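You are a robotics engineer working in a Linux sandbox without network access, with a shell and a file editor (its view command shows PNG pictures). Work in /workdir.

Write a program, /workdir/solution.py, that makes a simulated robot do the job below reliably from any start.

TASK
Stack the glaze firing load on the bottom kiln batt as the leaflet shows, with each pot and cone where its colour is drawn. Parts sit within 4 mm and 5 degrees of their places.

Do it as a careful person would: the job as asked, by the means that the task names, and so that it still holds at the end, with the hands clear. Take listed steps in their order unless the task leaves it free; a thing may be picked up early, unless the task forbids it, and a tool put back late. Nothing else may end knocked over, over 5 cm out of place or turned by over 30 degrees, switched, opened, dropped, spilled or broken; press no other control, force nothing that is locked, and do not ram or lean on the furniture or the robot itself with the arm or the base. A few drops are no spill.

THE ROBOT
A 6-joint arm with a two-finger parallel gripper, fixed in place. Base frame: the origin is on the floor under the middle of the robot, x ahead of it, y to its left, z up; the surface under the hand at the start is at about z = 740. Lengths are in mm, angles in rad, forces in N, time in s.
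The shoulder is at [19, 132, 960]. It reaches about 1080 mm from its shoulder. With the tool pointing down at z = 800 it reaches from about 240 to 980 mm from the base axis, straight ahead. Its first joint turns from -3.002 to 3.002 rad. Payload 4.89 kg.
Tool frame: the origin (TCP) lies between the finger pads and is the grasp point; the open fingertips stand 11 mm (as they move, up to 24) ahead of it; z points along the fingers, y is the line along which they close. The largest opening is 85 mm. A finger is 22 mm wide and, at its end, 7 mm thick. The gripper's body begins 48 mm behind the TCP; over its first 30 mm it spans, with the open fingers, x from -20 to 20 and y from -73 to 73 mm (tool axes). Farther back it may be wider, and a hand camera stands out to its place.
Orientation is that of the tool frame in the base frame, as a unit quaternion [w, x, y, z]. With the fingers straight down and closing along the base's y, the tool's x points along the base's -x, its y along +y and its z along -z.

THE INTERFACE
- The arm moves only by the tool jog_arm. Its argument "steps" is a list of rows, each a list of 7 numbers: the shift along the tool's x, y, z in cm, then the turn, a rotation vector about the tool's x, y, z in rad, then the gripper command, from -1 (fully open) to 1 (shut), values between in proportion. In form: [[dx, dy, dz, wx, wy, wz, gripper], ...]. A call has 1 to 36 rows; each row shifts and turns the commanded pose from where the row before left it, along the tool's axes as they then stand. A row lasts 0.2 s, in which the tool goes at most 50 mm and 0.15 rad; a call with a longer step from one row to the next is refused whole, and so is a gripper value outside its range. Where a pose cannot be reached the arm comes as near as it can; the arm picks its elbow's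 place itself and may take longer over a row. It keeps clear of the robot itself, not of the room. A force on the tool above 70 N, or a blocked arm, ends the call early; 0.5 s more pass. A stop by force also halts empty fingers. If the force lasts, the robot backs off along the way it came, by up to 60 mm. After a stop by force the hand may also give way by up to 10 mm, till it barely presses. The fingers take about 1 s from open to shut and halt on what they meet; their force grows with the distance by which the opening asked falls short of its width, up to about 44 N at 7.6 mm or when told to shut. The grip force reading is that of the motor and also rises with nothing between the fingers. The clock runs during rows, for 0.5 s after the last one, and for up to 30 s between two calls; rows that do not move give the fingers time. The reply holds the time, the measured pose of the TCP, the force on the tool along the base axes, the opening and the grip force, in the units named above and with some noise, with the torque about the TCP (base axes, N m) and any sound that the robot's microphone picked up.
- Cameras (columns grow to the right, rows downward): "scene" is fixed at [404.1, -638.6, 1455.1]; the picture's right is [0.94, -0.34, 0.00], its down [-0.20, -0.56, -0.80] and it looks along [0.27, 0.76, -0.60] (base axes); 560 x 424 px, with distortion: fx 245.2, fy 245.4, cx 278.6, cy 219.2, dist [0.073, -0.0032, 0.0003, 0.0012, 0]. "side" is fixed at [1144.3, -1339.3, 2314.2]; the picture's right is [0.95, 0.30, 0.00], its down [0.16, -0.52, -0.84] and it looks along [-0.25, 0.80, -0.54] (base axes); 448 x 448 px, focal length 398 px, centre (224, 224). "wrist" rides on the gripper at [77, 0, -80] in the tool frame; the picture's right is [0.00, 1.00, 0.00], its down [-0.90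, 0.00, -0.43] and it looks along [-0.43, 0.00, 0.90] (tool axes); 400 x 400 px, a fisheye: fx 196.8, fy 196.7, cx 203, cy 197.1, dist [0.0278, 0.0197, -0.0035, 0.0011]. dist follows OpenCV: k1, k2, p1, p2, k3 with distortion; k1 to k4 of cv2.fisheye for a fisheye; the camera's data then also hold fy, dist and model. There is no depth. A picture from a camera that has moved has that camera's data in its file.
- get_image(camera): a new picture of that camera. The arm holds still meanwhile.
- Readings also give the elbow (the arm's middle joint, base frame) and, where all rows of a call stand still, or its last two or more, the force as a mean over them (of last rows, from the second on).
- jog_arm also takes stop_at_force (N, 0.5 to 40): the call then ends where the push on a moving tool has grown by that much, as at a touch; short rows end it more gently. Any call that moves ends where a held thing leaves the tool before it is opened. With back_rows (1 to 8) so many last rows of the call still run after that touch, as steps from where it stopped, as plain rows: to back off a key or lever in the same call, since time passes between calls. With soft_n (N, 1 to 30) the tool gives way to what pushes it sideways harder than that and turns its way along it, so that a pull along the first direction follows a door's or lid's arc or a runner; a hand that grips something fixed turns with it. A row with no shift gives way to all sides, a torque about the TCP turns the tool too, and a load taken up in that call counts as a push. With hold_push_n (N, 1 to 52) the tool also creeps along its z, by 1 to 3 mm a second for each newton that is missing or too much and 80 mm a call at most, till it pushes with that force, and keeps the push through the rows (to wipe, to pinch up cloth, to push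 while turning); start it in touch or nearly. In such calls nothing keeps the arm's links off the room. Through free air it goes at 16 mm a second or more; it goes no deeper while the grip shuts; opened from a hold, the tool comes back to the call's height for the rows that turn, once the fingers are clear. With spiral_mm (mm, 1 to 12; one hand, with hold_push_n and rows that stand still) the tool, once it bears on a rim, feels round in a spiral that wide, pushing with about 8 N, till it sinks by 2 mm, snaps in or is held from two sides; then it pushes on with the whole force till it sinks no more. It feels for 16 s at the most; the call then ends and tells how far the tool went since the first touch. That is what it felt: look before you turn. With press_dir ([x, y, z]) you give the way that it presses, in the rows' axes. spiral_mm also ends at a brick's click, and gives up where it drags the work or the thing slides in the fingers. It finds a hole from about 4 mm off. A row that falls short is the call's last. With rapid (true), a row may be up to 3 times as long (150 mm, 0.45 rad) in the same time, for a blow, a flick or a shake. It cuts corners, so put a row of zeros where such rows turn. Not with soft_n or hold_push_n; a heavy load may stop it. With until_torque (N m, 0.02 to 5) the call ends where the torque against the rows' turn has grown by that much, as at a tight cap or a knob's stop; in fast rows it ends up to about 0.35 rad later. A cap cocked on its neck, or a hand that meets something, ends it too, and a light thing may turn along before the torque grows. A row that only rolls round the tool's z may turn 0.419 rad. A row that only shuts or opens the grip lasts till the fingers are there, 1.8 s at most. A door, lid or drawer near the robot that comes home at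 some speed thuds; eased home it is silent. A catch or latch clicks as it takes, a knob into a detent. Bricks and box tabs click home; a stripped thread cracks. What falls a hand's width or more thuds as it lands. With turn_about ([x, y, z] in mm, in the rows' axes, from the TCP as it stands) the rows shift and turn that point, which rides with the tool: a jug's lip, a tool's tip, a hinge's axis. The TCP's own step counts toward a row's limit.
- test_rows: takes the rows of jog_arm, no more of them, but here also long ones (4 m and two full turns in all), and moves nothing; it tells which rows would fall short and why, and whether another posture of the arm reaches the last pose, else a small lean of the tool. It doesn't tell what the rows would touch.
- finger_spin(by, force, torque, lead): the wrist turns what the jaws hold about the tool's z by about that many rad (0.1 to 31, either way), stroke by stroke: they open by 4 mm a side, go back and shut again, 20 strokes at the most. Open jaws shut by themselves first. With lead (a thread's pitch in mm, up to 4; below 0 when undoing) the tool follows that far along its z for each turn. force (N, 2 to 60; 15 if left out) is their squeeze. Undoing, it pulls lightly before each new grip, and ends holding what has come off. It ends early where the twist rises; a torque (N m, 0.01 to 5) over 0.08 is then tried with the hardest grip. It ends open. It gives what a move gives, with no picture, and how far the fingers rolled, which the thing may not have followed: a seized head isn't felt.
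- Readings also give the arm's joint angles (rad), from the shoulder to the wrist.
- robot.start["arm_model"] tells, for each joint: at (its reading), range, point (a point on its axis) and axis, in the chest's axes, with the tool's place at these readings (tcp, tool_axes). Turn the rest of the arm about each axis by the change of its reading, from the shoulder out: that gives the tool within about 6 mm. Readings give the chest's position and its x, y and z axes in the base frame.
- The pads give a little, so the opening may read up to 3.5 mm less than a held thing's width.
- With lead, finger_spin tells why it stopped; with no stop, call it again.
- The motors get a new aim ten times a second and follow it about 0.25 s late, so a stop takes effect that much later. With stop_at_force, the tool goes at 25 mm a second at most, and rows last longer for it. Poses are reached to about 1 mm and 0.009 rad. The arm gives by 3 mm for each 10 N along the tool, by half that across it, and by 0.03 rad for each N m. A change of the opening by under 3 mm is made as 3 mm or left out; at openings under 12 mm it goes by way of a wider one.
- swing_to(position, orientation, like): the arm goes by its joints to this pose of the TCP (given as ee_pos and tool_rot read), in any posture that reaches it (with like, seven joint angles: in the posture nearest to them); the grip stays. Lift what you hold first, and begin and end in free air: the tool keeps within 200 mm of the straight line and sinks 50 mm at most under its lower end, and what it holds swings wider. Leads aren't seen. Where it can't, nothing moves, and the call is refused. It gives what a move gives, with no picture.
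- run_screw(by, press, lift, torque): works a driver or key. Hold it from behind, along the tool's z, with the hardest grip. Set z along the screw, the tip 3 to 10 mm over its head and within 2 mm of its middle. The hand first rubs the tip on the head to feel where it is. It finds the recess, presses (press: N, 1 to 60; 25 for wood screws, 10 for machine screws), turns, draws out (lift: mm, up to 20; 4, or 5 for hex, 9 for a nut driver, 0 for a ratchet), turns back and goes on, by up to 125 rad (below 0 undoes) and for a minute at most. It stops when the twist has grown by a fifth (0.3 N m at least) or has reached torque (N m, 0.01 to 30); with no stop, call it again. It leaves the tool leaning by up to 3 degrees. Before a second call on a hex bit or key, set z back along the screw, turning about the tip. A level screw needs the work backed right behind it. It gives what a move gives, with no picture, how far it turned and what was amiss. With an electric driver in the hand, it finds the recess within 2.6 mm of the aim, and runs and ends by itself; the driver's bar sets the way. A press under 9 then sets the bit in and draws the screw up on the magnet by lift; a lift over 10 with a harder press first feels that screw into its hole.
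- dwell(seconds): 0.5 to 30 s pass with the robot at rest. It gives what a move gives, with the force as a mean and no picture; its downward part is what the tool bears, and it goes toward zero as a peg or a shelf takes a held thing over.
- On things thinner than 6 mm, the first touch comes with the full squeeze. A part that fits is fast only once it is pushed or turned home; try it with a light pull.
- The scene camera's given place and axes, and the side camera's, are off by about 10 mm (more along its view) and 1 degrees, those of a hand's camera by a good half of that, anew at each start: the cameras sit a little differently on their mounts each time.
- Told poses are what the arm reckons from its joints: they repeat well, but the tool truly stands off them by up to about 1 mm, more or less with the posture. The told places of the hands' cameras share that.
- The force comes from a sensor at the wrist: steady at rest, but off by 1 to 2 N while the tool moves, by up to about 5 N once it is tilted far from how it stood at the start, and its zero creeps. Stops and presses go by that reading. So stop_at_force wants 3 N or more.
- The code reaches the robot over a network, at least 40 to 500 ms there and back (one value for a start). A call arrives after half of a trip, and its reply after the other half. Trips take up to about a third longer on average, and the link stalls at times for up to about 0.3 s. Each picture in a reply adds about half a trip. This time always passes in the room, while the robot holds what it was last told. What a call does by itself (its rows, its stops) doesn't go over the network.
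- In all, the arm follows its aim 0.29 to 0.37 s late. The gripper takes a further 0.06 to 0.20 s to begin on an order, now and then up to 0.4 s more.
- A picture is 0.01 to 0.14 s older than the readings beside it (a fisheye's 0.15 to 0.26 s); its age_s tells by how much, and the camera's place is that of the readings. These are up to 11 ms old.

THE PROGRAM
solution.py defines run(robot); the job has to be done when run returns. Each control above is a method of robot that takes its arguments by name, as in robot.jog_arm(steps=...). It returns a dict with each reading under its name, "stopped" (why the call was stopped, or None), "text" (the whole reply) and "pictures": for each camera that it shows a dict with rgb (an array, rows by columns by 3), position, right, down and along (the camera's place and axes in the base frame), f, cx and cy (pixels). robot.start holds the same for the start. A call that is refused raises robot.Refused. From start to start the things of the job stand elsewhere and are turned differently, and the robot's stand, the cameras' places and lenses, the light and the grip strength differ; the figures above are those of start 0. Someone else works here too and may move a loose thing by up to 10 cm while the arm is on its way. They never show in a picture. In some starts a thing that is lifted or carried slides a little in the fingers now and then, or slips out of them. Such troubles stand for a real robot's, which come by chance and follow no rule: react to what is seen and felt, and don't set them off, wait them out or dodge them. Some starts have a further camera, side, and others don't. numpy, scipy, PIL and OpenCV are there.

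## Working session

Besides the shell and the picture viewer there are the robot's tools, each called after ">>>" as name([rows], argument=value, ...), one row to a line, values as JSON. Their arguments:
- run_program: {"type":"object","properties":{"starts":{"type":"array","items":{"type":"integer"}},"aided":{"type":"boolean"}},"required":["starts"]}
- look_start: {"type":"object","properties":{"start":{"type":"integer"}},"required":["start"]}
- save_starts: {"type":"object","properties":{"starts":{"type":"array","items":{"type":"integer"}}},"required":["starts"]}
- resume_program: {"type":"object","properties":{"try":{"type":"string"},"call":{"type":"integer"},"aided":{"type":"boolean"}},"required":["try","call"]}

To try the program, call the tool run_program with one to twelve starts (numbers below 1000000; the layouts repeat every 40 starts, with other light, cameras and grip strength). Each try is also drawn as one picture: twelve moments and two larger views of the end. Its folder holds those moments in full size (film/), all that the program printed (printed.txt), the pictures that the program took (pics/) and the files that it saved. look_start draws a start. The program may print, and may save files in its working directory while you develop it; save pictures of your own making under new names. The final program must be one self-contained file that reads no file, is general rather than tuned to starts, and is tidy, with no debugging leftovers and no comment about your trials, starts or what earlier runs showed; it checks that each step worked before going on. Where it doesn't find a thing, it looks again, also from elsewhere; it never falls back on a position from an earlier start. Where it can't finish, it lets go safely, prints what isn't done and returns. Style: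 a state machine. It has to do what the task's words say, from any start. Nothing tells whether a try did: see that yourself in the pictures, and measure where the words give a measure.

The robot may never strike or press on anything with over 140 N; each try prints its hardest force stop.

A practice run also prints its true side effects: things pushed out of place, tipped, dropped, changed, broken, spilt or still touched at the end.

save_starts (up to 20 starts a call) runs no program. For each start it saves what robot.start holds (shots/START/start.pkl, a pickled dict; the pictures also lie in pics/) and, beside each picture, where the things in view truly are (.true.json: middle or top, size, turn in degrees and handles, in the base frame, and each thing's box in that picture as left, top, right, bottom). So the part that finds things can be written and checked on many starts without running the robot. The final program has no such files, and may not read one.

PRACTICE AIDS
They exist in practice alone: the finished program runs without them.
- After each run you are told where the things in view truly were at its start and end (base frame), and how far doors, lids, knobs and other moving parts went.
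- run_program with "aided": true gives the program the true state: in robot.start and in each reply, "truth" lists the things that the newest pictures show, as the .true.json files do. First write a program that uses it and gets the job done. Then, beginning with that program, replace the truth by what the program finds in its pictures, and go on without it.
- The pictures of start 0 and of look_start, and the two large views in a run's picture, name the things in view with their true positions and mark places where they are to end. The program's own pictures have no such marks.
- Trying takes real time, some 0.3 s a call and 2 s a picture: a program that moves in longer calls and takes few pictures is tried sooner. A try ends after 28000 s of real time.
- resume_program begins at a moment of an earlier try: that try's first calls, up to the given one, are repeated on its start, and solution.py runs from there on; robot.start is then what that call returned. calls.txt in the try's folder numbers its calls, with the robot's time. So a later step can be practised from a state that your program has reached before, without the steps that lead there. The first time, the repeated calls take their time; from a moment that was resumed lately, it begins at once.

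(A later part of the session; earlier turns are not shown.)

```bash
cd /workdir && wc -l src/*.py && cat src/a_geo.py src/b_shape.py src/c_parts.py
```

```text
   156 src/a_geo.py
   135 src/b_shape.py
    90 src/c_parts.py
   179 src/d_view.py
   126 src/f_fit.py
   383 src/g_search.py
   311 src/h_plan.py
    72 src/i_arm.py
   313 src/j_bench.py
   526 src/k_job.py
  2291 total
import copy
from collections import namedtuple
from enum import Enum
from functools import lru_cache
from itertools import product, takewhile

import cv2
import numpy as np
from scipy import ndimage
from scipy.spatial import ConvexHull, cKDTree
from scipy.spatial.transform import Rotation

# ---------------------------------------------------------------- geometry

UP, LEVEL_PART = np.array([0.0, 0.0, 1.0]), np.array([1.0, 1.0, 0.0])
TABLE_Z = 740.0


def unit(v):
    v = np.asarray(v, float)
    return v / (np.linalg.norm(v, axis=-1, keepdims=True) + 1e-12)


def rot(vector):
    return Rotation.from_rotvec(np.asarray(vector, float)).as_matrix()


def rotvec(R):
    return Rotation.from_matrix(R).as_rotvec()


def rot_z(angle):
    c, s = np.cos(angle), np.sin(angle)
    return np.array([[c, -s, 0.0], [s, c, 0.0], [0.0, 0.0, 1.0]])


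def heading(angle):
    return np.array([np.cos(angle), np.sin(angle), 0.0])


def angle_between(a, b):
    return float(np.arccos(np.clip(unit(a) @ unit(b), -1, 1)))


def cost_of(option):
    return option[0]


def wrap(angle, period=2 * np.pi):
    return (angle + period / 2) % period - period / 2


class Pose:
    """A rigid frame: rotation R and origin p."""

    def __init__(self, R=None, p=(0, 0, 0)):
        self.R = np.eye(3) if R is None else np.asarray(R, float)
        self.p = np.asarray(p, float)

    def __matmul__(self, other):
        return Pose(self.R @ other.R, self.R @ other.p + self.p)

    def inv(self):
        return Pose(self.R.T, -self.R.T @ self.p)

    def to_world(self, points):
        return np.asarray(points, float) @ self.R.T + self.p

    def to_local(self, points):
        return (np.asarray(points, float) - self.p) @ self.R

    def shifted(self, shift):
        return Pose(self.R, self.p + shift)

    def turned(self, vector, pivot):
        """Turned by a rotation vector about a point."""
        return Pose(rot(vector), pivot) @ self.shifted(-pivot)

    def nudged(self, twist):
        """Shifted by twist[:3] and turned by twist[3:], both in its own axes."""
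        return Pose(self.R @ rot(twist[3:]), self.p + self.R @ twist[:3])

    @property
    def yaw(self):
        return float(np.arctan2(self.R[1, 0], self.R[0, 0]))

    @property
    def tilt(self):
        return angle_between(self.R[:, 2], UP)


def between(a, b, share):
    return Pose(a.R @ rot(share * rotvec(a.R.T @ b.R)), a.p + share * (b.p - a.p))


def apart(a, b):
    """The distance and the angle between two poses."""
    return float(np.linalg.norm(a.p - b.p)), float(np.arccos(np.clip((np.trace(a.R.T @ b.R) - 1) / 2, -1, 1)))


def flat_pose(x, y, z, yaw=0.0):
    return Pose(rot_z(yaw), (x, y, z))


def tool_rotation(yaw, lean=0.0, lean_yaw=None):
    """Fingers down with the camera looking towards yaw; they lean towards lean_yaw."""
    towards = heading(yaw if lean_yaw is None else lean_yaw)
    return rot(np.cross(towards, UP) * lean) @ rot_z(yaw) @ np.diag([-1.0, 1.0, -1.0])


# ---------------------------------------------------------------- the arm

ARM_FOOT = np.array([60.0, 0.0, 960.0])
UPPER_ARM, FOREARM, WRIST_LINK, WRIST_TO_TCP = 425.0, 392.0, 100.0, 242.1
UPPER_ARM_SIDE, FOREARM_SIDE, WRIST_SIDE = 138.0, 7.0, 134.0
JOINT_LOW = np.array([-2.9, -1.6, 0.22, -1.1, 0.3, -2.98])
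JOINT_HIGH = np.array([2.9, 1.9, 2.7, 4.7, 2.84, 2.98])


def joints_for(tool, leeway=0.0):
    """The six joint angles for a tool pose (elbow up), or None if out of reach."""
    z = tool.R[:, 2]
    wrist = tool.p - WRIST_TO_TCP * z - ARM_FOOT
    span = np.hypot(wrist[0], wrist[1])
    if span < WRIST_SIDE + 60:
        return None
    base = np.arctan2(wrist[1], wrist[0]) - np.arcsin(WRIST_SIDE / span)
    out, side = heading(base), heading(base + np.pi / 2)
    link = unit(np.cross(z, side))
    end = wrist - WRIST_LINK * link
    r, h = end @ out, end[2]
    cos_bend = (r * r + h * h - UPPER_ARM ** 2 - FOREARM ** 2) / (2 * UPPER_ARM * FOREARM)
    if abs(cos_bend) > 1:
        return None
    bend = np.arccos(cos_bend)
    lift = np.arctan2(r, h) - np.arctan2(FOREARM * np.sin(bend), UPPER_ARM + FOREARM * cos_bend)
    pitch = lift + bend + np.arctan2(link[2], link @ out)
    across = np.cross(link, z)
    roll = np.arctan2(np.cross(across, tool.R[:, 1]) @ z, across @ tool.R[:, 1])
    q = np.array([base, lift, bend, wrap(pitch - 1.8) + 1.8, angle_between(side, z), roll])
    return q if np.all(q > JOINT_LOW - leeway) and np.all(q < JOINT_HIGH + leeway) else None


def arm_points(q):
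    """Elbow and forearm's end in the arm's plane, its normal, the wrist's centre and the tool."""
    out, side = heading(q[0]), heading(q[0] + np.pi / 2)
    elbow = ARM_FOOT + UPPER_ARM * (np.sin(q[1]) * out + np.cos(q[1]) * UP)
    end = elbow + FOREARM * (np.sin(q[1] + q[2]) * out + np.cos(q[1] + q[2]) * UP)
    rise = q[3] - q[1] - q[2]
    link = np.cos(rise) * out + np.sin(rise) * UP
    wrist = end + WRIST_SIDE * side + WRIST_LINK * link
    z = np.cos(q[4]) * side + np.sin(q[4]) * np.cross(side, link)
    across = np.cross(link, z)
    y = np.cos(q[5]) * across + np.sin(q[5]) * np.cross(z, across)
    tool = Pose(np.column_stack([np.cross(y, z), y, z]), wrist + WRIST_TO_TCP * z)
    return elbow, end, side, wrist, tool
from a_geo import *
# ---------------------------------------------------------------- shapes

OUTLINE, CREASE, PRINT = 0, 1, 2

# Which way a mark faces, as (outward from its middle, away from the top or bottom face that it lies in).
FLAT, INNER_WALL, NEAR_SIDE = (0, 1), (-1, -0.15), (1, 0.2)


def ring(radius, z, centre=(0.0, 0.0), count=36, phase=0.0):
    a = phase + 2 * np.pi * np.arange(count) / count
    return np.column_stack([centre[0] + radius * np.cos(a), centre[1] + radius * np.sin(a), np.full(count, z)])


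def rectangle(x0, x1, y0, y1, z):
    return np.array([[x0, y0, z], [x1, y0, z], [x1, y1, z], [x0, y1, z]], float)


def box(x0, x1, y0, y1, z0, z1):
    return np.vstack([rectangle(x0, x1, y0, y1, z0), rectangle(x0, x1, y0, y1, z1)])


def turned(*profile, **options):
    """The corners of a turned body, from its (radius, height) profile."""
    return np.vstack([ring(radius, z, **options) for radius, z in profile])


def along(a, b, spacing):
    count = max(1, int(round(np.linalg.norm(b - a) / spacing)))
    return a + (b - a) * ((np.arange(count) + 0.5) / count)[:, None]


class Shape:
    """A union of convex pieces, with marks: closed flat lines that are printed or cut on it."""

    def __init__(self, pieces, marks=(), spacing=3.0):
        self.pieces = [np.asarray(piece, float) for piece in pieces]
        self.corners = np.vstack(self.pieces)
        self.middle = (self.corners.min(0) + self.corners.max(0)) / 2
        self.radius = np.linalg.norm(self.corners - self.middle, axis=1).max()
        self.planes, rows, skin = [], [], []
        random = np.random.default_rng(0)

        def add(a, b, normal_a, normal_b, kind):
            rows.extend([*point, *unit(b - a), *normal_a, *normal_b, kind] for point in along(a, b, spacing))

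        for piece in self.pieces:
            hull = ConvexHull(piece)
            normals = hull.equations[:, :3]
            self.planes.append(np.unique(hull.equations.round(4), axis=0))
            triangles = piece[hull.simplices]
            areas = np.linalg.norm(np.cross(*np.diff(triangles, axis=1).swapaxes(0, 1)), axis=1)
            chosen = random.choice(len(areas), int(hull.area / (1.5 * spacing) ** 2), p=areas / areas.sum())
            skin.append((random.dirichlet([1, 1, 1], len(chosen))[..., None] * triangles[chosen]).sum(1))
            for i, neighbours in enumerate(hull.neighbors):
                for j in neighbours[neighbours > i]:
                    fold = angle_between(normals[i], normals[j])
                    if fold > 0.01:
                        a, b = piece[np.intersect1d(hull.simplices[i], hull.simplices[j])]
                        add(a, b, normals[i], normals[j], CREASE if fold > 0.9 else OUTLINE)
        folds = len(rows)
        for line, kind, (outward, upward) in marks:
            for a, b in zip(line, np.roll(line, -1, 0)):
                face = UP if a[2] > self.middle[2] else -UP
                add(a, b, unit(outward * unit(np.cross(b - a, UP)) + upward * face), face, kind)
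        rows, self.folds = np.array(rows), np.arange(len(rows)) < folds
        self.points, self.tangents = rows[:, :3], rows[:, 3:6]
        self.normals_a, self.normals_b, self.kinds = rows[:, 6:9], rows[:, 9:12], rows[:, 12].astype(int)
        self.frame = np.vstack([self.corners, self.points[self.kinds == CREASE]])
        self.skin = np.vstack([self.frame, *skin])
        scatter = random.uniform(self.corners.min(0), self.corners.max(0), (600, 3))
        self.inner = scatter[self.gap(scatter) < -1.0][:80]

    def gap(self, points):
        """About how far points lie outside the shape (negative inside)."""
        return np.min([(points @ planes[:, :3].T + planes[:, 3]).max(-1) for planes in self.planes], axis=0)

    def roof(self, up):
        """The inner points, raised to just under the surface."""
        points = self.inner[:, None] + np.arange(0, 2 * self.radius, 2.0)[:, None] * up
        return points[np.arange(len(points)), (self.gap(points) < 0).cumsum(1).argmax(1)]

    def hides(self, points, eye, swell=-0.3):
        """Whether the shape stands between the points and the eye."""
        hidden = np.zeros(len(points), bool)
        for planes in self.planes:
            start = points @ planes[:, :3].T + planes[:, 3] - swell
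            slope = (eye - points) @ planes[:, :3].T + 1e-9
            t = -start / slope
            hidden |= np.where(slope < 0, t, 0).max(1, initial=0) < np.where(slope > 0, t, 1).min(1, initial=1)
        return hidden

    def contour(self, eye):
        """The edge points seen from the eye, their tangents, outward directions and kinds."""
        sight = eye - self.points
        front_a, front_b = (self.normals_a * sight).sum(1) > 0, (self.normals_b * sight).sum(1) > 0
        outline = (front_a != front_b) & self.folds
        keep = np.nonzero(outline | (front_a & front_b & (self.kinds != OUTLINE)))[0]
        if len(self.planes) > 1:
            keep = keep[~self.hides(self.points[keep], eye)]
        return (self.points[keep], self.tangents[keep], (self.normals_a + self.normals_b)[keep],
                np.where(outline[keep], OUTLINE, self.kinds[keep]))


class Body:
    """A shape at a pose, with how far a fit may move it and how well the last fit went."""

    sunk = -np.inf

    def __init__(self, shape, pose, give=None, colour=None):
        self.shape, self.pose, self.give, self.colour = shape, pose, give, colour
        self.support = self.match = 0.0
        self.seen = 0

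    @property
    def centre(self):
        return self.pose.to_world(self.shape.middle)

    @property
    def bottom(self):
        return self.pose.p[2] + (self.shape.corners @ self.pose.R[2]).min()

    @property
    def top(self):
        return self.pose.p[2] + (self.shape.corners @ self.pose.R[2]).max()

    def gap(self, points):
        return self.shape.gap(self.pose.to_local(points))

    def beside(self, point):
        """How far a point lies outside the footprint of a level slab (negative inside)."""
        return (np.abs(self.pose.to_local(point)) - self.shape.corners.max(0))[:2].max()

    def hides(self, points, eye, swell=-0.3):
        return self.shape.hides(self.pose.to_local(points), self.pose.to_local(eye), swell)
from b_shape import *
# ---------------------------------------------------------------- the parts
# Each part's frame lies in the middle of its underside; y points to the back of the drawings.

BOARD_Z = TABLE_Z + 9.0
BATT_THICK, SHELF_THICK, HOLDER_THICK = 12.0, 8.0, 16.0
PROP_HEIGHT, SETTER_FLOOR, HOLDER_FLOOR, CONE_SIDE = 65.5, 5.0, 4.0, 15.76
SETTER_SPOTS = [(-60.0, 32.0), (0.0, -36.0), (60.0, 32.0)]
STUD_SPOTS = [(0.0, 58.0), (-88.0, -58.0), (88.0, -58.0)]
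SHELF_POT_SPOTS = [(-66.0, 36.0), (66.0, 36.0)]
FINGER_HOLES = [(-27.0, 0.0), (27.0, 0.0)]
HOLDER_SPOT = (0.0, -48.0)
CONE_SPOTS = [(-36.0, 0.0), (0.0, 0.0), (36.0, 0.0)]

BOARD = Shape([box(-124, 124, -159, 159, 0, BOARD_Z - TABLE_Z)], spacing=10.0)
BATTENS = Shape([box(x - 5, x + 5, -70, 70, -20, 0) for x in (-70, 70)], spacing=4.0)
RACK = Shape([box(-76, 76, -14, 14, 0, 11)], spacing=4.0)
BATT = Shape([box(-110, 110, -80, 80, 0, BATT_THICK)],
             [(ring(30.75, BATT_THICK, spot, 48), PRINT, FLAT) for spot in SETTER_SPOTS], 5.0)
SHELF = Shape([box(-105, 105, -75, 75, 0, SHELF_THICK)],
              [(ring(20.75, SHELF_THICK, spot), PRINT, FLAT) for spot in SHELF_POT_SPOTS]
              + [(rectangle(-55.7, 55.7, -65.7, -30.3, SHELF_THICK), PRINT, FLAT)]
              + [(ring(15.5, SHELF_THICK, spot), CREASE, FLAT) for spot in FINGER_HOLES]
              + [(ring(6.5, SHELF_THICK, spot, 20), CREASE, FLAT) for spot in STUD_SPOTS], 4.0)
SETTER = Shape([turned((25.4, 0), (25.6, 10.8))],
               [(ring(21.4, 10.3), CREASE, NEAR_SIDE), (ring(19.55, 6.8), PRINT, INNER_WALL)])
POT = Shape([turned((15.4, 0), (21.5, 35.5)), turned((23, 34), (23, 43.3))], [(ring(20, 44.2), CREASE, FLAT)])
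PROP = Shape([turned((13, 0), (13, PROP_HEIGHT)), turned((5.5, PROP_HEIGHT - 1), (5.4, 70.5), (3.8, 73), count=18)],
             [(ring(7, 0, count=18), CREASE, FLAT)])
HOLDER = Shape([box(-52, 52, -14, 14, 0, HOLDER_THICK)],
               [(ring(9.7, HOLDER_THICK, spot, 24), CREASE, FLAT) for spot in CONE_SPOTS])
CONE = Shape([turned((9.1, 0), (9.1, 26), (3.8, 58), count=3, phase=-np.pi / 2)], spacing=2.0)

# For the parts that bear others in hollows: what goes in, and where it stands.
HOLLOWS = {HOLDER: (CONE, [(*spot, HOLDER_FLOOR) for spot in CONE_SPOTS]), SETTER: (POT, [(0, 0, SETTER_FLOOR)])}

# The leaflet's frame lies in the middle of its lower edge, with y up the page and z out of it.
LEAFLET_SLOPE = np.radians(60.0)
LEAFLET = Shape([box(-210, 210, 0, 302, -2, 0),
                 [(x, y, z) for x in (-208, 208) for y, z in ((3, -3), (200, -3), (72, -130))],
                 [(x, y, z) for x in (-210, 210) for y, z in ((0, -3), (2, -2), (97, -170), (99, -169))]],
                [(rectangle(x0, x1, y0, y1, 0), PRINT, FLAT) for x0, x1, y0, y1 in (
                    (-201, 201, 8.3, 270.5), (-201, 201, 95.5, 183.5), (-100.5, 100.5, 95.5, 270.5),
                    (0, 201, 8.3, 270.5))], 8.0)


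class Rest:
    """A way for a part to lie.

    The headings differ in bulk and are searched for; the turns, added to them, only show in the edges.
    """

    def __init__(self, shape, turn, headings, turns):
        self.R, self.middle = rot(turn), shape.middle
        self.lift = -(shape.corners @ self.R[2]).min()
        self.headings, self.turns = headings, turns

    def pose(self, yaw, floor=0.0):
        """The part's pose with its middle over the origin."""
        R = rot_z(yaw) @ self.R
        return Pose(R, [*(-R @ self.middle)[:2], floor + self.lift])

    def like(self, pose, floor):
        """The pose of this sort that is most like the given one."""
        axis = 0 if abs(self.R[2, 2]) > 0.9 else 2
        yaw = np.arctan2(*pose.R[1::-1, axis]) - np.arctan2(*self.R[1::-1, axis])
        return self.pose(yaw, floor).shifted(pose.to_world(self.middle) * LEVEL_PART)


class Kind:
    """A sort of part: its shape, the ways it may lie (the proper one first) and its symmetry about z."""

    def __init__(self, name, shape, period, rests):
        self.name, self.shape, self.period = name, shape, period
        self.rests = [Rest(shape, *rest) for rest in rests]


ONE_WAY, BOTH_WAYS, HALF_TURN, FULL_TURN = [0.0], [0.0, np.pi], np.arange(12) * np.pi / 12, np.arange(36) * np.pi / 18
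UPRIGHT, ON_SIDE, OVERTURNED, ROUND = (0, 0, 0), (np.pi / 2, 0, 0), (np.pi, 0, 0), 0.0
BOARDS = Kind("board", BOARD, np.pi, [(UPRIGHT, FULL_TURN[:18], ONE_WAY)])
BATTS = Kind("batt", BATT, 2 * np.pi, [(UPRIGHT, FULL_TURN[:18], BOTH_WAYS)])
SHELVES = Kind("shelf", SHELF, 2 * np.pi, [(UPRIGHT, FULL_TURN[:18], BOTH_WAYS)])
SETTERS = Kind("setter", SETTER, ROUND, [(UPRIGHT, ONE_WAY, ONE_WAY), (OVERTURNED, ONE_WAY, ONE_WAY)])
POTS = Kind("pot", POT, ROUND, [(UPRIGHT, ONE_WAY, ONE_WAY), ((1.35, 0, 0), ONE_WAY, FULL_TURN[::6]),
                                (OVERTURNED, ONE_WAY, ONE_WAY)])
PROPS = Kind("prop", PROP, ROUND, [(UPRIGHT, ONE_WAY, ONE_WAY), (ON_SIDE, HALF_TURN, BOTH_WAYS)])
HOLDERS = Kind("holder", HOLDER, np.pi, [(UPRIGHT, HALF_TURN, ONE_WAY), (ON_SIDE, HALF_TURN, BOTH_WAYS),
                                         (OVERTURNED, HALF_TURN, ONE_WAY)])
CONES = Kind("cone", CONE, 2 * np.pi / 3, [(UPRIGHT, ONE_WAY, HALF_TURN[:8:2]),
                                           ((-np.pi / 2, 0, 0), HALF_TURN, BOTH_WAYS)])
```

```bash
cd /workdir && cat src/d_view.py src/f_fit.py
```

```text
from c_parts import *
# ---------------------------------------------------------------- colours
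# log(red / green), log(blue / green), their spread along and across the hue, log brightness, its spread

COLOURS = {
    "white": (0.02, -0.08, 0.060, 0.025, -0.10, 0.25),
    "clay": (0.11, -0.15, 0.045, 0.025, 0.03, 0.16),
    "grey": (0.03, -0.05, 0.070, 0.035, -1.00, 0.25),
    "terracotta": (0.45, -0.26, 0.080, 0.050, -0.32, 0.28),
    "red": (0.65, -0.16, 0.090, 0.055, -0.50, 0.28),
    "blue": (-0.26, 0.39, 0.090, 0.035, -0.75, 0.30),
    "yellow": (0.18, -0.88, 0.200, 0.070, -0.38, 0.30),
    "teal": (-0.65, -0.05, 0.170, 0.070, -0.80, 0.35),
    "pink": (0.45, 0.10, 0.100, 0.060, -0.43, 0.33),
    "green": (-0.32, -0.58, 0.130, 0.080, -0.85, 0.40),
    "board": (0.145, -0.26, 0.040, 0.028, -0.05, 0.16),
    "dark wood": (0.24, -0.28, 0.100, 0.035, -0.80, 0.35),
    "table": (-0.16, 0.15, 0.060, 0.030, -0.15, 0.25),
}
NEUTRAL, PLATE_TINT = np.array([-0.03, 0.0]), np.array([0.02, -0.095])


def tints(rgb):
    logs = np.log(rgb + 6.0)
    return logs[..., 0] - logs[..., 1], logs[..., 2] - logs[..., 1]


def classify(rgb, exposure, cast):
    """For each colour, how likely it is (0 to 255) that each pixel shows it."""
    red, blue = tints(rgb)
    brightness = np.log((rgb.max(-1) + 1) / exposure)
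    clipped = (rgb[..., 0] > 250) & (rgb[..., 1] < 250)
    odds = {}
    for name, (mean_red, mean_blue, lengthwise, crosswise, level, spread) in COLOURS.items():
        cos, sin = unit(np.array([mean_red, mean_blue]) - NEUTRAL).tolist()
        a, b = red - float(mean_red + cast[0]), blue - float(mean_blue + cast[1])
        a = np.where(clipped & (a < 0), 0.3 * a, a)
        miss = (((a * cos + b * sin) / lengthwise) ** 2 + ((b * cos - a * sin) / crosswise) ** 2
                + ((brightness - level) / spread) ** 2)
        odds[name] = (1 + miss / 6) ** -4.5 / (lengthwise * crosswise * spread)
    total = sum(odds.values()) + 1.0
    odds["white"] += odds.pop("clay")
    return {name: (255 * value / total + 0.5).astype(np.uint8) for name, value in odds.items()}


# ---------------------------------------------------------------- the hand and its camera


def fingertip(opening):
    """How far the fingertips stand ahead of the TCP."""
    return -33.0 + np.sqrt(57.5 ** 2 - (opening / 2 - 5.7) ** 2)


def hand_pieces(opening):
    """The gripper as convex pieces in the tool frame."""
    tip, face = fingertip(opening), opening / 2
    right = [box(-11, 11, face, face + 8, tip - 38, tip),
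             np.vstack([box(-11, 11, face + 2, face + 8, tip - 57, tip - 16),
                        box(-14, 14, face + 8, face + 31, tip - 57, tip - 44)]),
             np.vstack([box(-20, 20, face + 1, face + 14, tip - 51, tip - 38), box(-20, 20, 6, 20, -84, -70)]),
             np.vstack([box(-14, 14, face + 18, face + 31, tip - 57, tip - 45),
                        box(-14, 14, 30, 50 + 0.22 * opening, -95, -66)])]
    palm = np.vstack([box(-20, 20, -22, 22, -52, -50), turned((40, -68), (42, -95), count=12)])
    return right + [piece * [1, -1, 1] for piece in right] + [palm]


def rotation_of(quaternion):
    w, x, y, z = quaternion
    return Rotation.from_quat([x, y, z, w]).as_matrix()


def told_place(picture):
    axes = np.column_stack([picture["right"], picture["down"], picture["along"]])
    u, _, vt = np.linalg.svd(axes)
    return Pose(u @ vt, picture["position"])


class Camera:
    """The wrist camera: its fisheye lens, its told mount and how far that is off."""

    def __init__(self, picture, tool):
        self.focal = np.array([picture["f"], picture["fy"]], float)
        self.centre = np.array([picture["cx"], picture["cy"]], float)
        self.lens = np.array([*picture["dist"][::-1], 1.0])
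        self.told_mount, self.readings = tool.inv() @ told_place(picture), 0
        self.calibrated, self.cast = False, np.zeros(2)
        self.correct(np.zeros(6))

    def correct(self, error):
        self.error, self.correction = error, Pose().nudged(error)
        self.mount = self.told_mount @ self.correction

    def note(self, picture, tool):
        """Average the told mount over the pictures, against the noise of the readings."""
        self.readings += 1
        self.told_mount = between(self.told_mount, tool.inv() @ told_place(picture), 1 / self.readings)
        self.correct(self.error)

    def project(self, points):
        r = np.hypot(points[..., 0], points[..., 1]) + 1e-9
        theta = np.minimum(np.arctan2(r, points[..., 2]), 1.6)
        return points[..., :2] * (theta * np.polyval(self.lens, theta * theta) / r)[..., None] * self.focal + self.centre


def sample(image, pixels, method=cv2.INTER_LINEAR):
    """The image's values at pixel positions given as a 2-D array of (column, row)."""
    if pixels.dtype == np.int16:
        return cv2.remap(image, pixels, None, cv2.INTER_NEAREST, borderMode=cv2.BORDER_CONSTANT)
    return cv2.remap(image, pixels.astype(np.float32), None, method, borderMode=cv2.BORDER_CONSTANT)


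class View:
    """One wrist picture, with the place it was taken from."""

    def __init__(self, picture, camera, opening):
        self.camera, self.opening = camera, opening
        self.told = told_place(picture)
        self.rgb = np.ascontiguousarray(picture["rgb"], np.uint8)
        self.smooth = cv2.GaussianBlur(self.rgb.astype(np.float32), (0, 0), 0.6)
        self.forget()

    def forget(self):
        """Drop what was worked out under an earlier calibration."""
        self.maps = {}

    @property
    def place(self):
        return self.told @ self.camera.correction

    @property
    def tool(self):
        return self.told @ self.camera.told_mount.inv()

    def pixels(self, points):
        return self.camera.project(self.place.to_local(points))

    @property
    def clear(self):
        """1 where the picture shows the room, 0 on the hand and outside the lens's circle."""
        if "clear" not in self.maps:
            blind = np.zeros(self.rgb.shape[:2], np.uint8)
            for piece in hand_pieces(self.opening):
                outline = self.camera.project(self.camera.mount.to_local(piece))
                cv2.fillConvexPoly(blind, cv2.convexHull(outline.round().astype(np.int32)), 1)
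            margin = 5 if self.camera.calibrated else 25
            blind = cv2.dilate(blind, np.ones((margin, margin), np.uint8))
            rows, columns = np.indices(blind.shape)
            radius = np.hypot(columns - self.camera.centre[0], rows - self.camera.centre[1])
            blind[(radius > 0.5 * blind.shape[0]) & (self.smooth.max(2) < 12)] = 1
            blind[[0, -1], :] = blind[:, [0, -1]] = 1
            self.maps["clear"] = 1 - cv2.dilate(blind, np.ones((3, 3), np.uint8))
        return self.maps["clear"]

    def shows(self, pixels):
        return sample(self.clear, np.atleast_2d(pixels)[None])[0] > 0

    def likeness(self, colour, pixels):
        """From 0 to 1, how much the picture looks like the colour at the pixels."""
        if "colours" not in self.maps:
            exposure = float(np.percentile(self.smooth.max(2)[self.clear > 0], 80))
            self.maps["colours"] = classify(self.smooth, max(exposure, 120.0), self.camera.cast)
        return sample(self.maps["colours"][colour], pixels) / np.float32(255)

    @property
    def grain(self):
        """For each pixel, the cosine and sine of twice the edge's direction, scaled by how clear the edge is."""
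        if "grain" not in self.maps:
            x, y = (cv2.Sobel(self.smooth, cv2.CV_32F, *order, scale=1 / 8) for order in ((1, 0), (0, 1)))
            xx, xy, yy = (x * x).sum(2), (x * y).sum(2), (y * y).sum(2)
            self.maps["grain"] = cv2.GaussianBlur(np.dstack([xx - yy, 2 * xy]) / (xx + yy + 36)[..., None], (0, 0), 0.7)
        return self.maps["grain"]

    def covered(self, bodies, margin=5):
        """1 on and near the bodies' images."""
        mask = np.zeros(self.rgb.shape[:2], np.uint8)
        for body in bodies:
            outline = self.pixels(body.pose.to_world(np.vstack([body.shape.corners, body.shape.points])))
            cv2.fillConvexPoly(mask, cv2.convexHull(outline.round().astype(np.int32)), 1)
        return cv2.dilate(mask, np.ones((margin, margin), np.uint8))
from d_view import *
# ---------------------------------------------------------------- fitting shapes to pictures

FREE = np.array([30, 30, 30, 0.5, 0.5, 0.5])
LEVEL = np.array([30, 30, 0.02, 1e-4, 1e-4, 0.5])
MOUNT_GIVE = np.array([8, 8, 8, 0.02, 0.02, 0.02])
STEP = 0.5


def visible_contour(body, view, others=()):
    """The body's edge points in a view: local points, pixels, outward normals and kinds."""
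    eye = view.place.p
    points, tangents, outward, kinds = body.shape.contour(body.pose.to_local(eye))
    if not len(points):
        return points, np.zeros((0, 2)), np.zeros((0, 2)), kinds
    world = body.pose.to_world(np.stack([points, points + 0.1 * tangents, points + 0.1 * outward]))
    pixels, ahead, outside = view.pixels(world)
    normals = unit(ahead - pixels)[:, ::-1] * [1, -1]
    normals *= np.where(((outside - pixels) * normals).sum(1) < 0, -1, 1)[:, None]
    end_on = np.abs((unit(eye - world[0]) * (tangents @ body.pose.R.T)).sum(1)) > 0.97
    keep = view.shows(pixels) & ~end_on & (points[:, 2] > body.sunk)
    for other in others:
        if keep.any():
            keep[keep] = ~other.hides(world[0][keep], eye)
    return points[keep], pixels[keep], normals[keep], kinds[keep]


def in_the_way(others, body, eye):
    """Those of the other bodies that might hide some of this one."""
    line = np.linspace(body.centre, eye, 16)
    return [other for other in others if other is not body and other.gap(line).min() < body.shape.radius + 10
            and other.top > body.bottom + 1]


def search_lines(pixels, normals, reach):
    offsets = np.arange(-reach, reach + STEP / 2, STEP)
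    return offsets, pixels[:, None] + offsets[:, None] * normals[:, None]


def strongest(response, offsets, reach):
    """For each line of responses, the offset and height of its best peak; near peaks are preferred."""
    left, here, right = response[:, :-2], response[:, 1:-1], response[:, 2:]
    offsets = offsets[1:-1]
    peaks = here * ((here >= left) & (here > right)) * np.exp(-(offsets / reach) ** 2) * (np.abs(offsets) <= reach)
    rows, best = np.arange(len(here)), peaks.argmax(1)
    a, b, c = left[rows, best], here[rows, best], right[rows, best]
    shift = np.clip(0.5 * (a - c) / np.minimum(a - 2 * b + c, -1e-6), -1, 1)
    return offsets[best] + STEP * shift, np.where(peaks[rows, best] > 0, b, 0)


def edge_offsets(view, pixels, normals, kinds, reach):
    """How far along its normal each edge truly lies, and how clear it is (0 to 1)."""
    offsets, lines = search_lines(pixels, normals, reach + 2.0)
    colours = sample(view.smooth, lines, cv2.INTER_CUBIC)
    grey = colours.mean(2)
    step = np.linalg.norm(colours[:, 5:-1] - colours[:, 1:-5], axis=2)
    valley = np.maximum(np.minimum(grey[:, 6:], grey[:, :-6]) - grey[:, 3:-3], 0)
    valley = np.where(valley > 0, (grey[:, 6:] + grey[:, :-6]) / 2 - grey[:, 3:-3], 0)
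    response = np.where((kinds == PRINT)[:, None], 5 * valley, step) * sample(view.clear, lines)[:, 3:-3]
    found, height = strongest(response, offsets[3:-3], reach)
    return found, height ** 2 / (height ** 2 + 22.0 ** 2)


def region_offsets(view, colour, pixels, normals, reach):
    """The same for the border of a patch of the given colour."""
    offsets, lines = search_lines(pixels, normals, reach + 3.5)
    total = np.cumsum(view.likeness(colour, lines), axis=1)
    response = (2 * total[:, 6:-6] - total[:, :-12] - total[:, 12:]) / 6
    response *= sample(view.clear, lines)[:, 12:]
    found, height = strongest(np.maximum(response, 0), offsets[6:-6] + STEP / 2, reach)
    return found, np.clip(1.5 * height, 0, 1) ** 2


def fit(bodies, views, reaches=(3, 2, 1.5, 1.5), by_colour=False, others=(), camera=None, axes=np.eye(3)):
    """Move the bodies (and the camera's mount, if given) till their edges meet those in the views.

    Each body's give says how far it may shift along and turn about the axes.
    """
    starts = [(body.centre, body.pose.R) for body in bodies]
    blockers = [[in_the_way([*bodies, *others], body, view.place.p) for view in views] for body in bodies]
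    size = 6 * len(bodies) + 6
    for reach in reaches:
        blocks = []
        for index, body in enumerate(bodies):
            for view, hiding in zip(views, blockers[index]):
                points, pixels, normals, kinds = visible_contour(body, view, hiding)
                if by_colour:
                    points, pixels, normals = (a[kinds == OUTLINE] for a in (points, pixels, normals))
                if len(points) < 5:
                    continue
                if by_colour:
                    found, clarity = region_offsets(view, body.colour, pixels, normals, reach)
                else:
                    found, clarity = edge_offsets(view, pixels, normals, kinds, reach)
                place, world = view.place, body.pose.to_world(points)
                seen = place.to_local(world)
                moved = view.camera.project(seen + 0.01 * np.eye(3)[:, None])
                slope = ((moved - pixels) * normals).sum(2).T / 0.01
                own = slope @ place.R.T @ axes
                jacobian = np.zeros((len(points), size))
                jacobian[:, 6 * index:6 * index + 6] = np.hstack([own, np.cross((world - body.centre) @ axes, own)])
                jacobian[:, -6:] = -np.hstack([slope, np.cross(seen, slope)])
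                blocks.append((jacobian, found, clarity, np.full(len(points), index)))
        if not blocks:
            for body in bodies:
                body.support, body.seen = 0.0, 0
            return
        jacobian, found, clarity, owner = (np.concatenate(column) for column in zip(*blocks))
        give = np.concatenate([body.give for body in bodies] + [MOUNT_GIVE if camera else np.full(6, 1e-7)])
        drift = [np.concatenate([(body.centre - centre) @ axes, rotvec(body.pose.R @ R.T) @ axes])
                 for body, (centre, R) in zip(bodies, starts)]
        drift = np.concatenate(drift + [camera.error if camera else np.zeros(6)])
        scaled, change = jacobian * give, np.zeros(size)
        for width in (reach, reach / 2, reach / 4, reach / 4):
            weight = clarity / (1 + ((found - scaled @ change) / width) ** 2) / (0.3 + reach / 4) ** 2
            change = np.linalg.solve((scaled.T * weight) @ scaled + np.eye(size),
                                     (scaled.T * weight) @ found - drift / give)
        agree = clarity * np.exp(-((found - scaled @ change) / 0.8) ** 2)
        change *= give
        for index, body in enumerate(bodies):
            pivot = Pose(axes, body.centre)
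            body.pose = pivot.nudged(change[6 * index:6 * index + 6]) @ pivot.inv() @ body.pose
            body.seen = int((owner == index).sum())
            body.support = float(agree[owner == index].sum() / max(body.seen, 1))
        if camera:
            camera.correct(camera.error + change[-6:])
```

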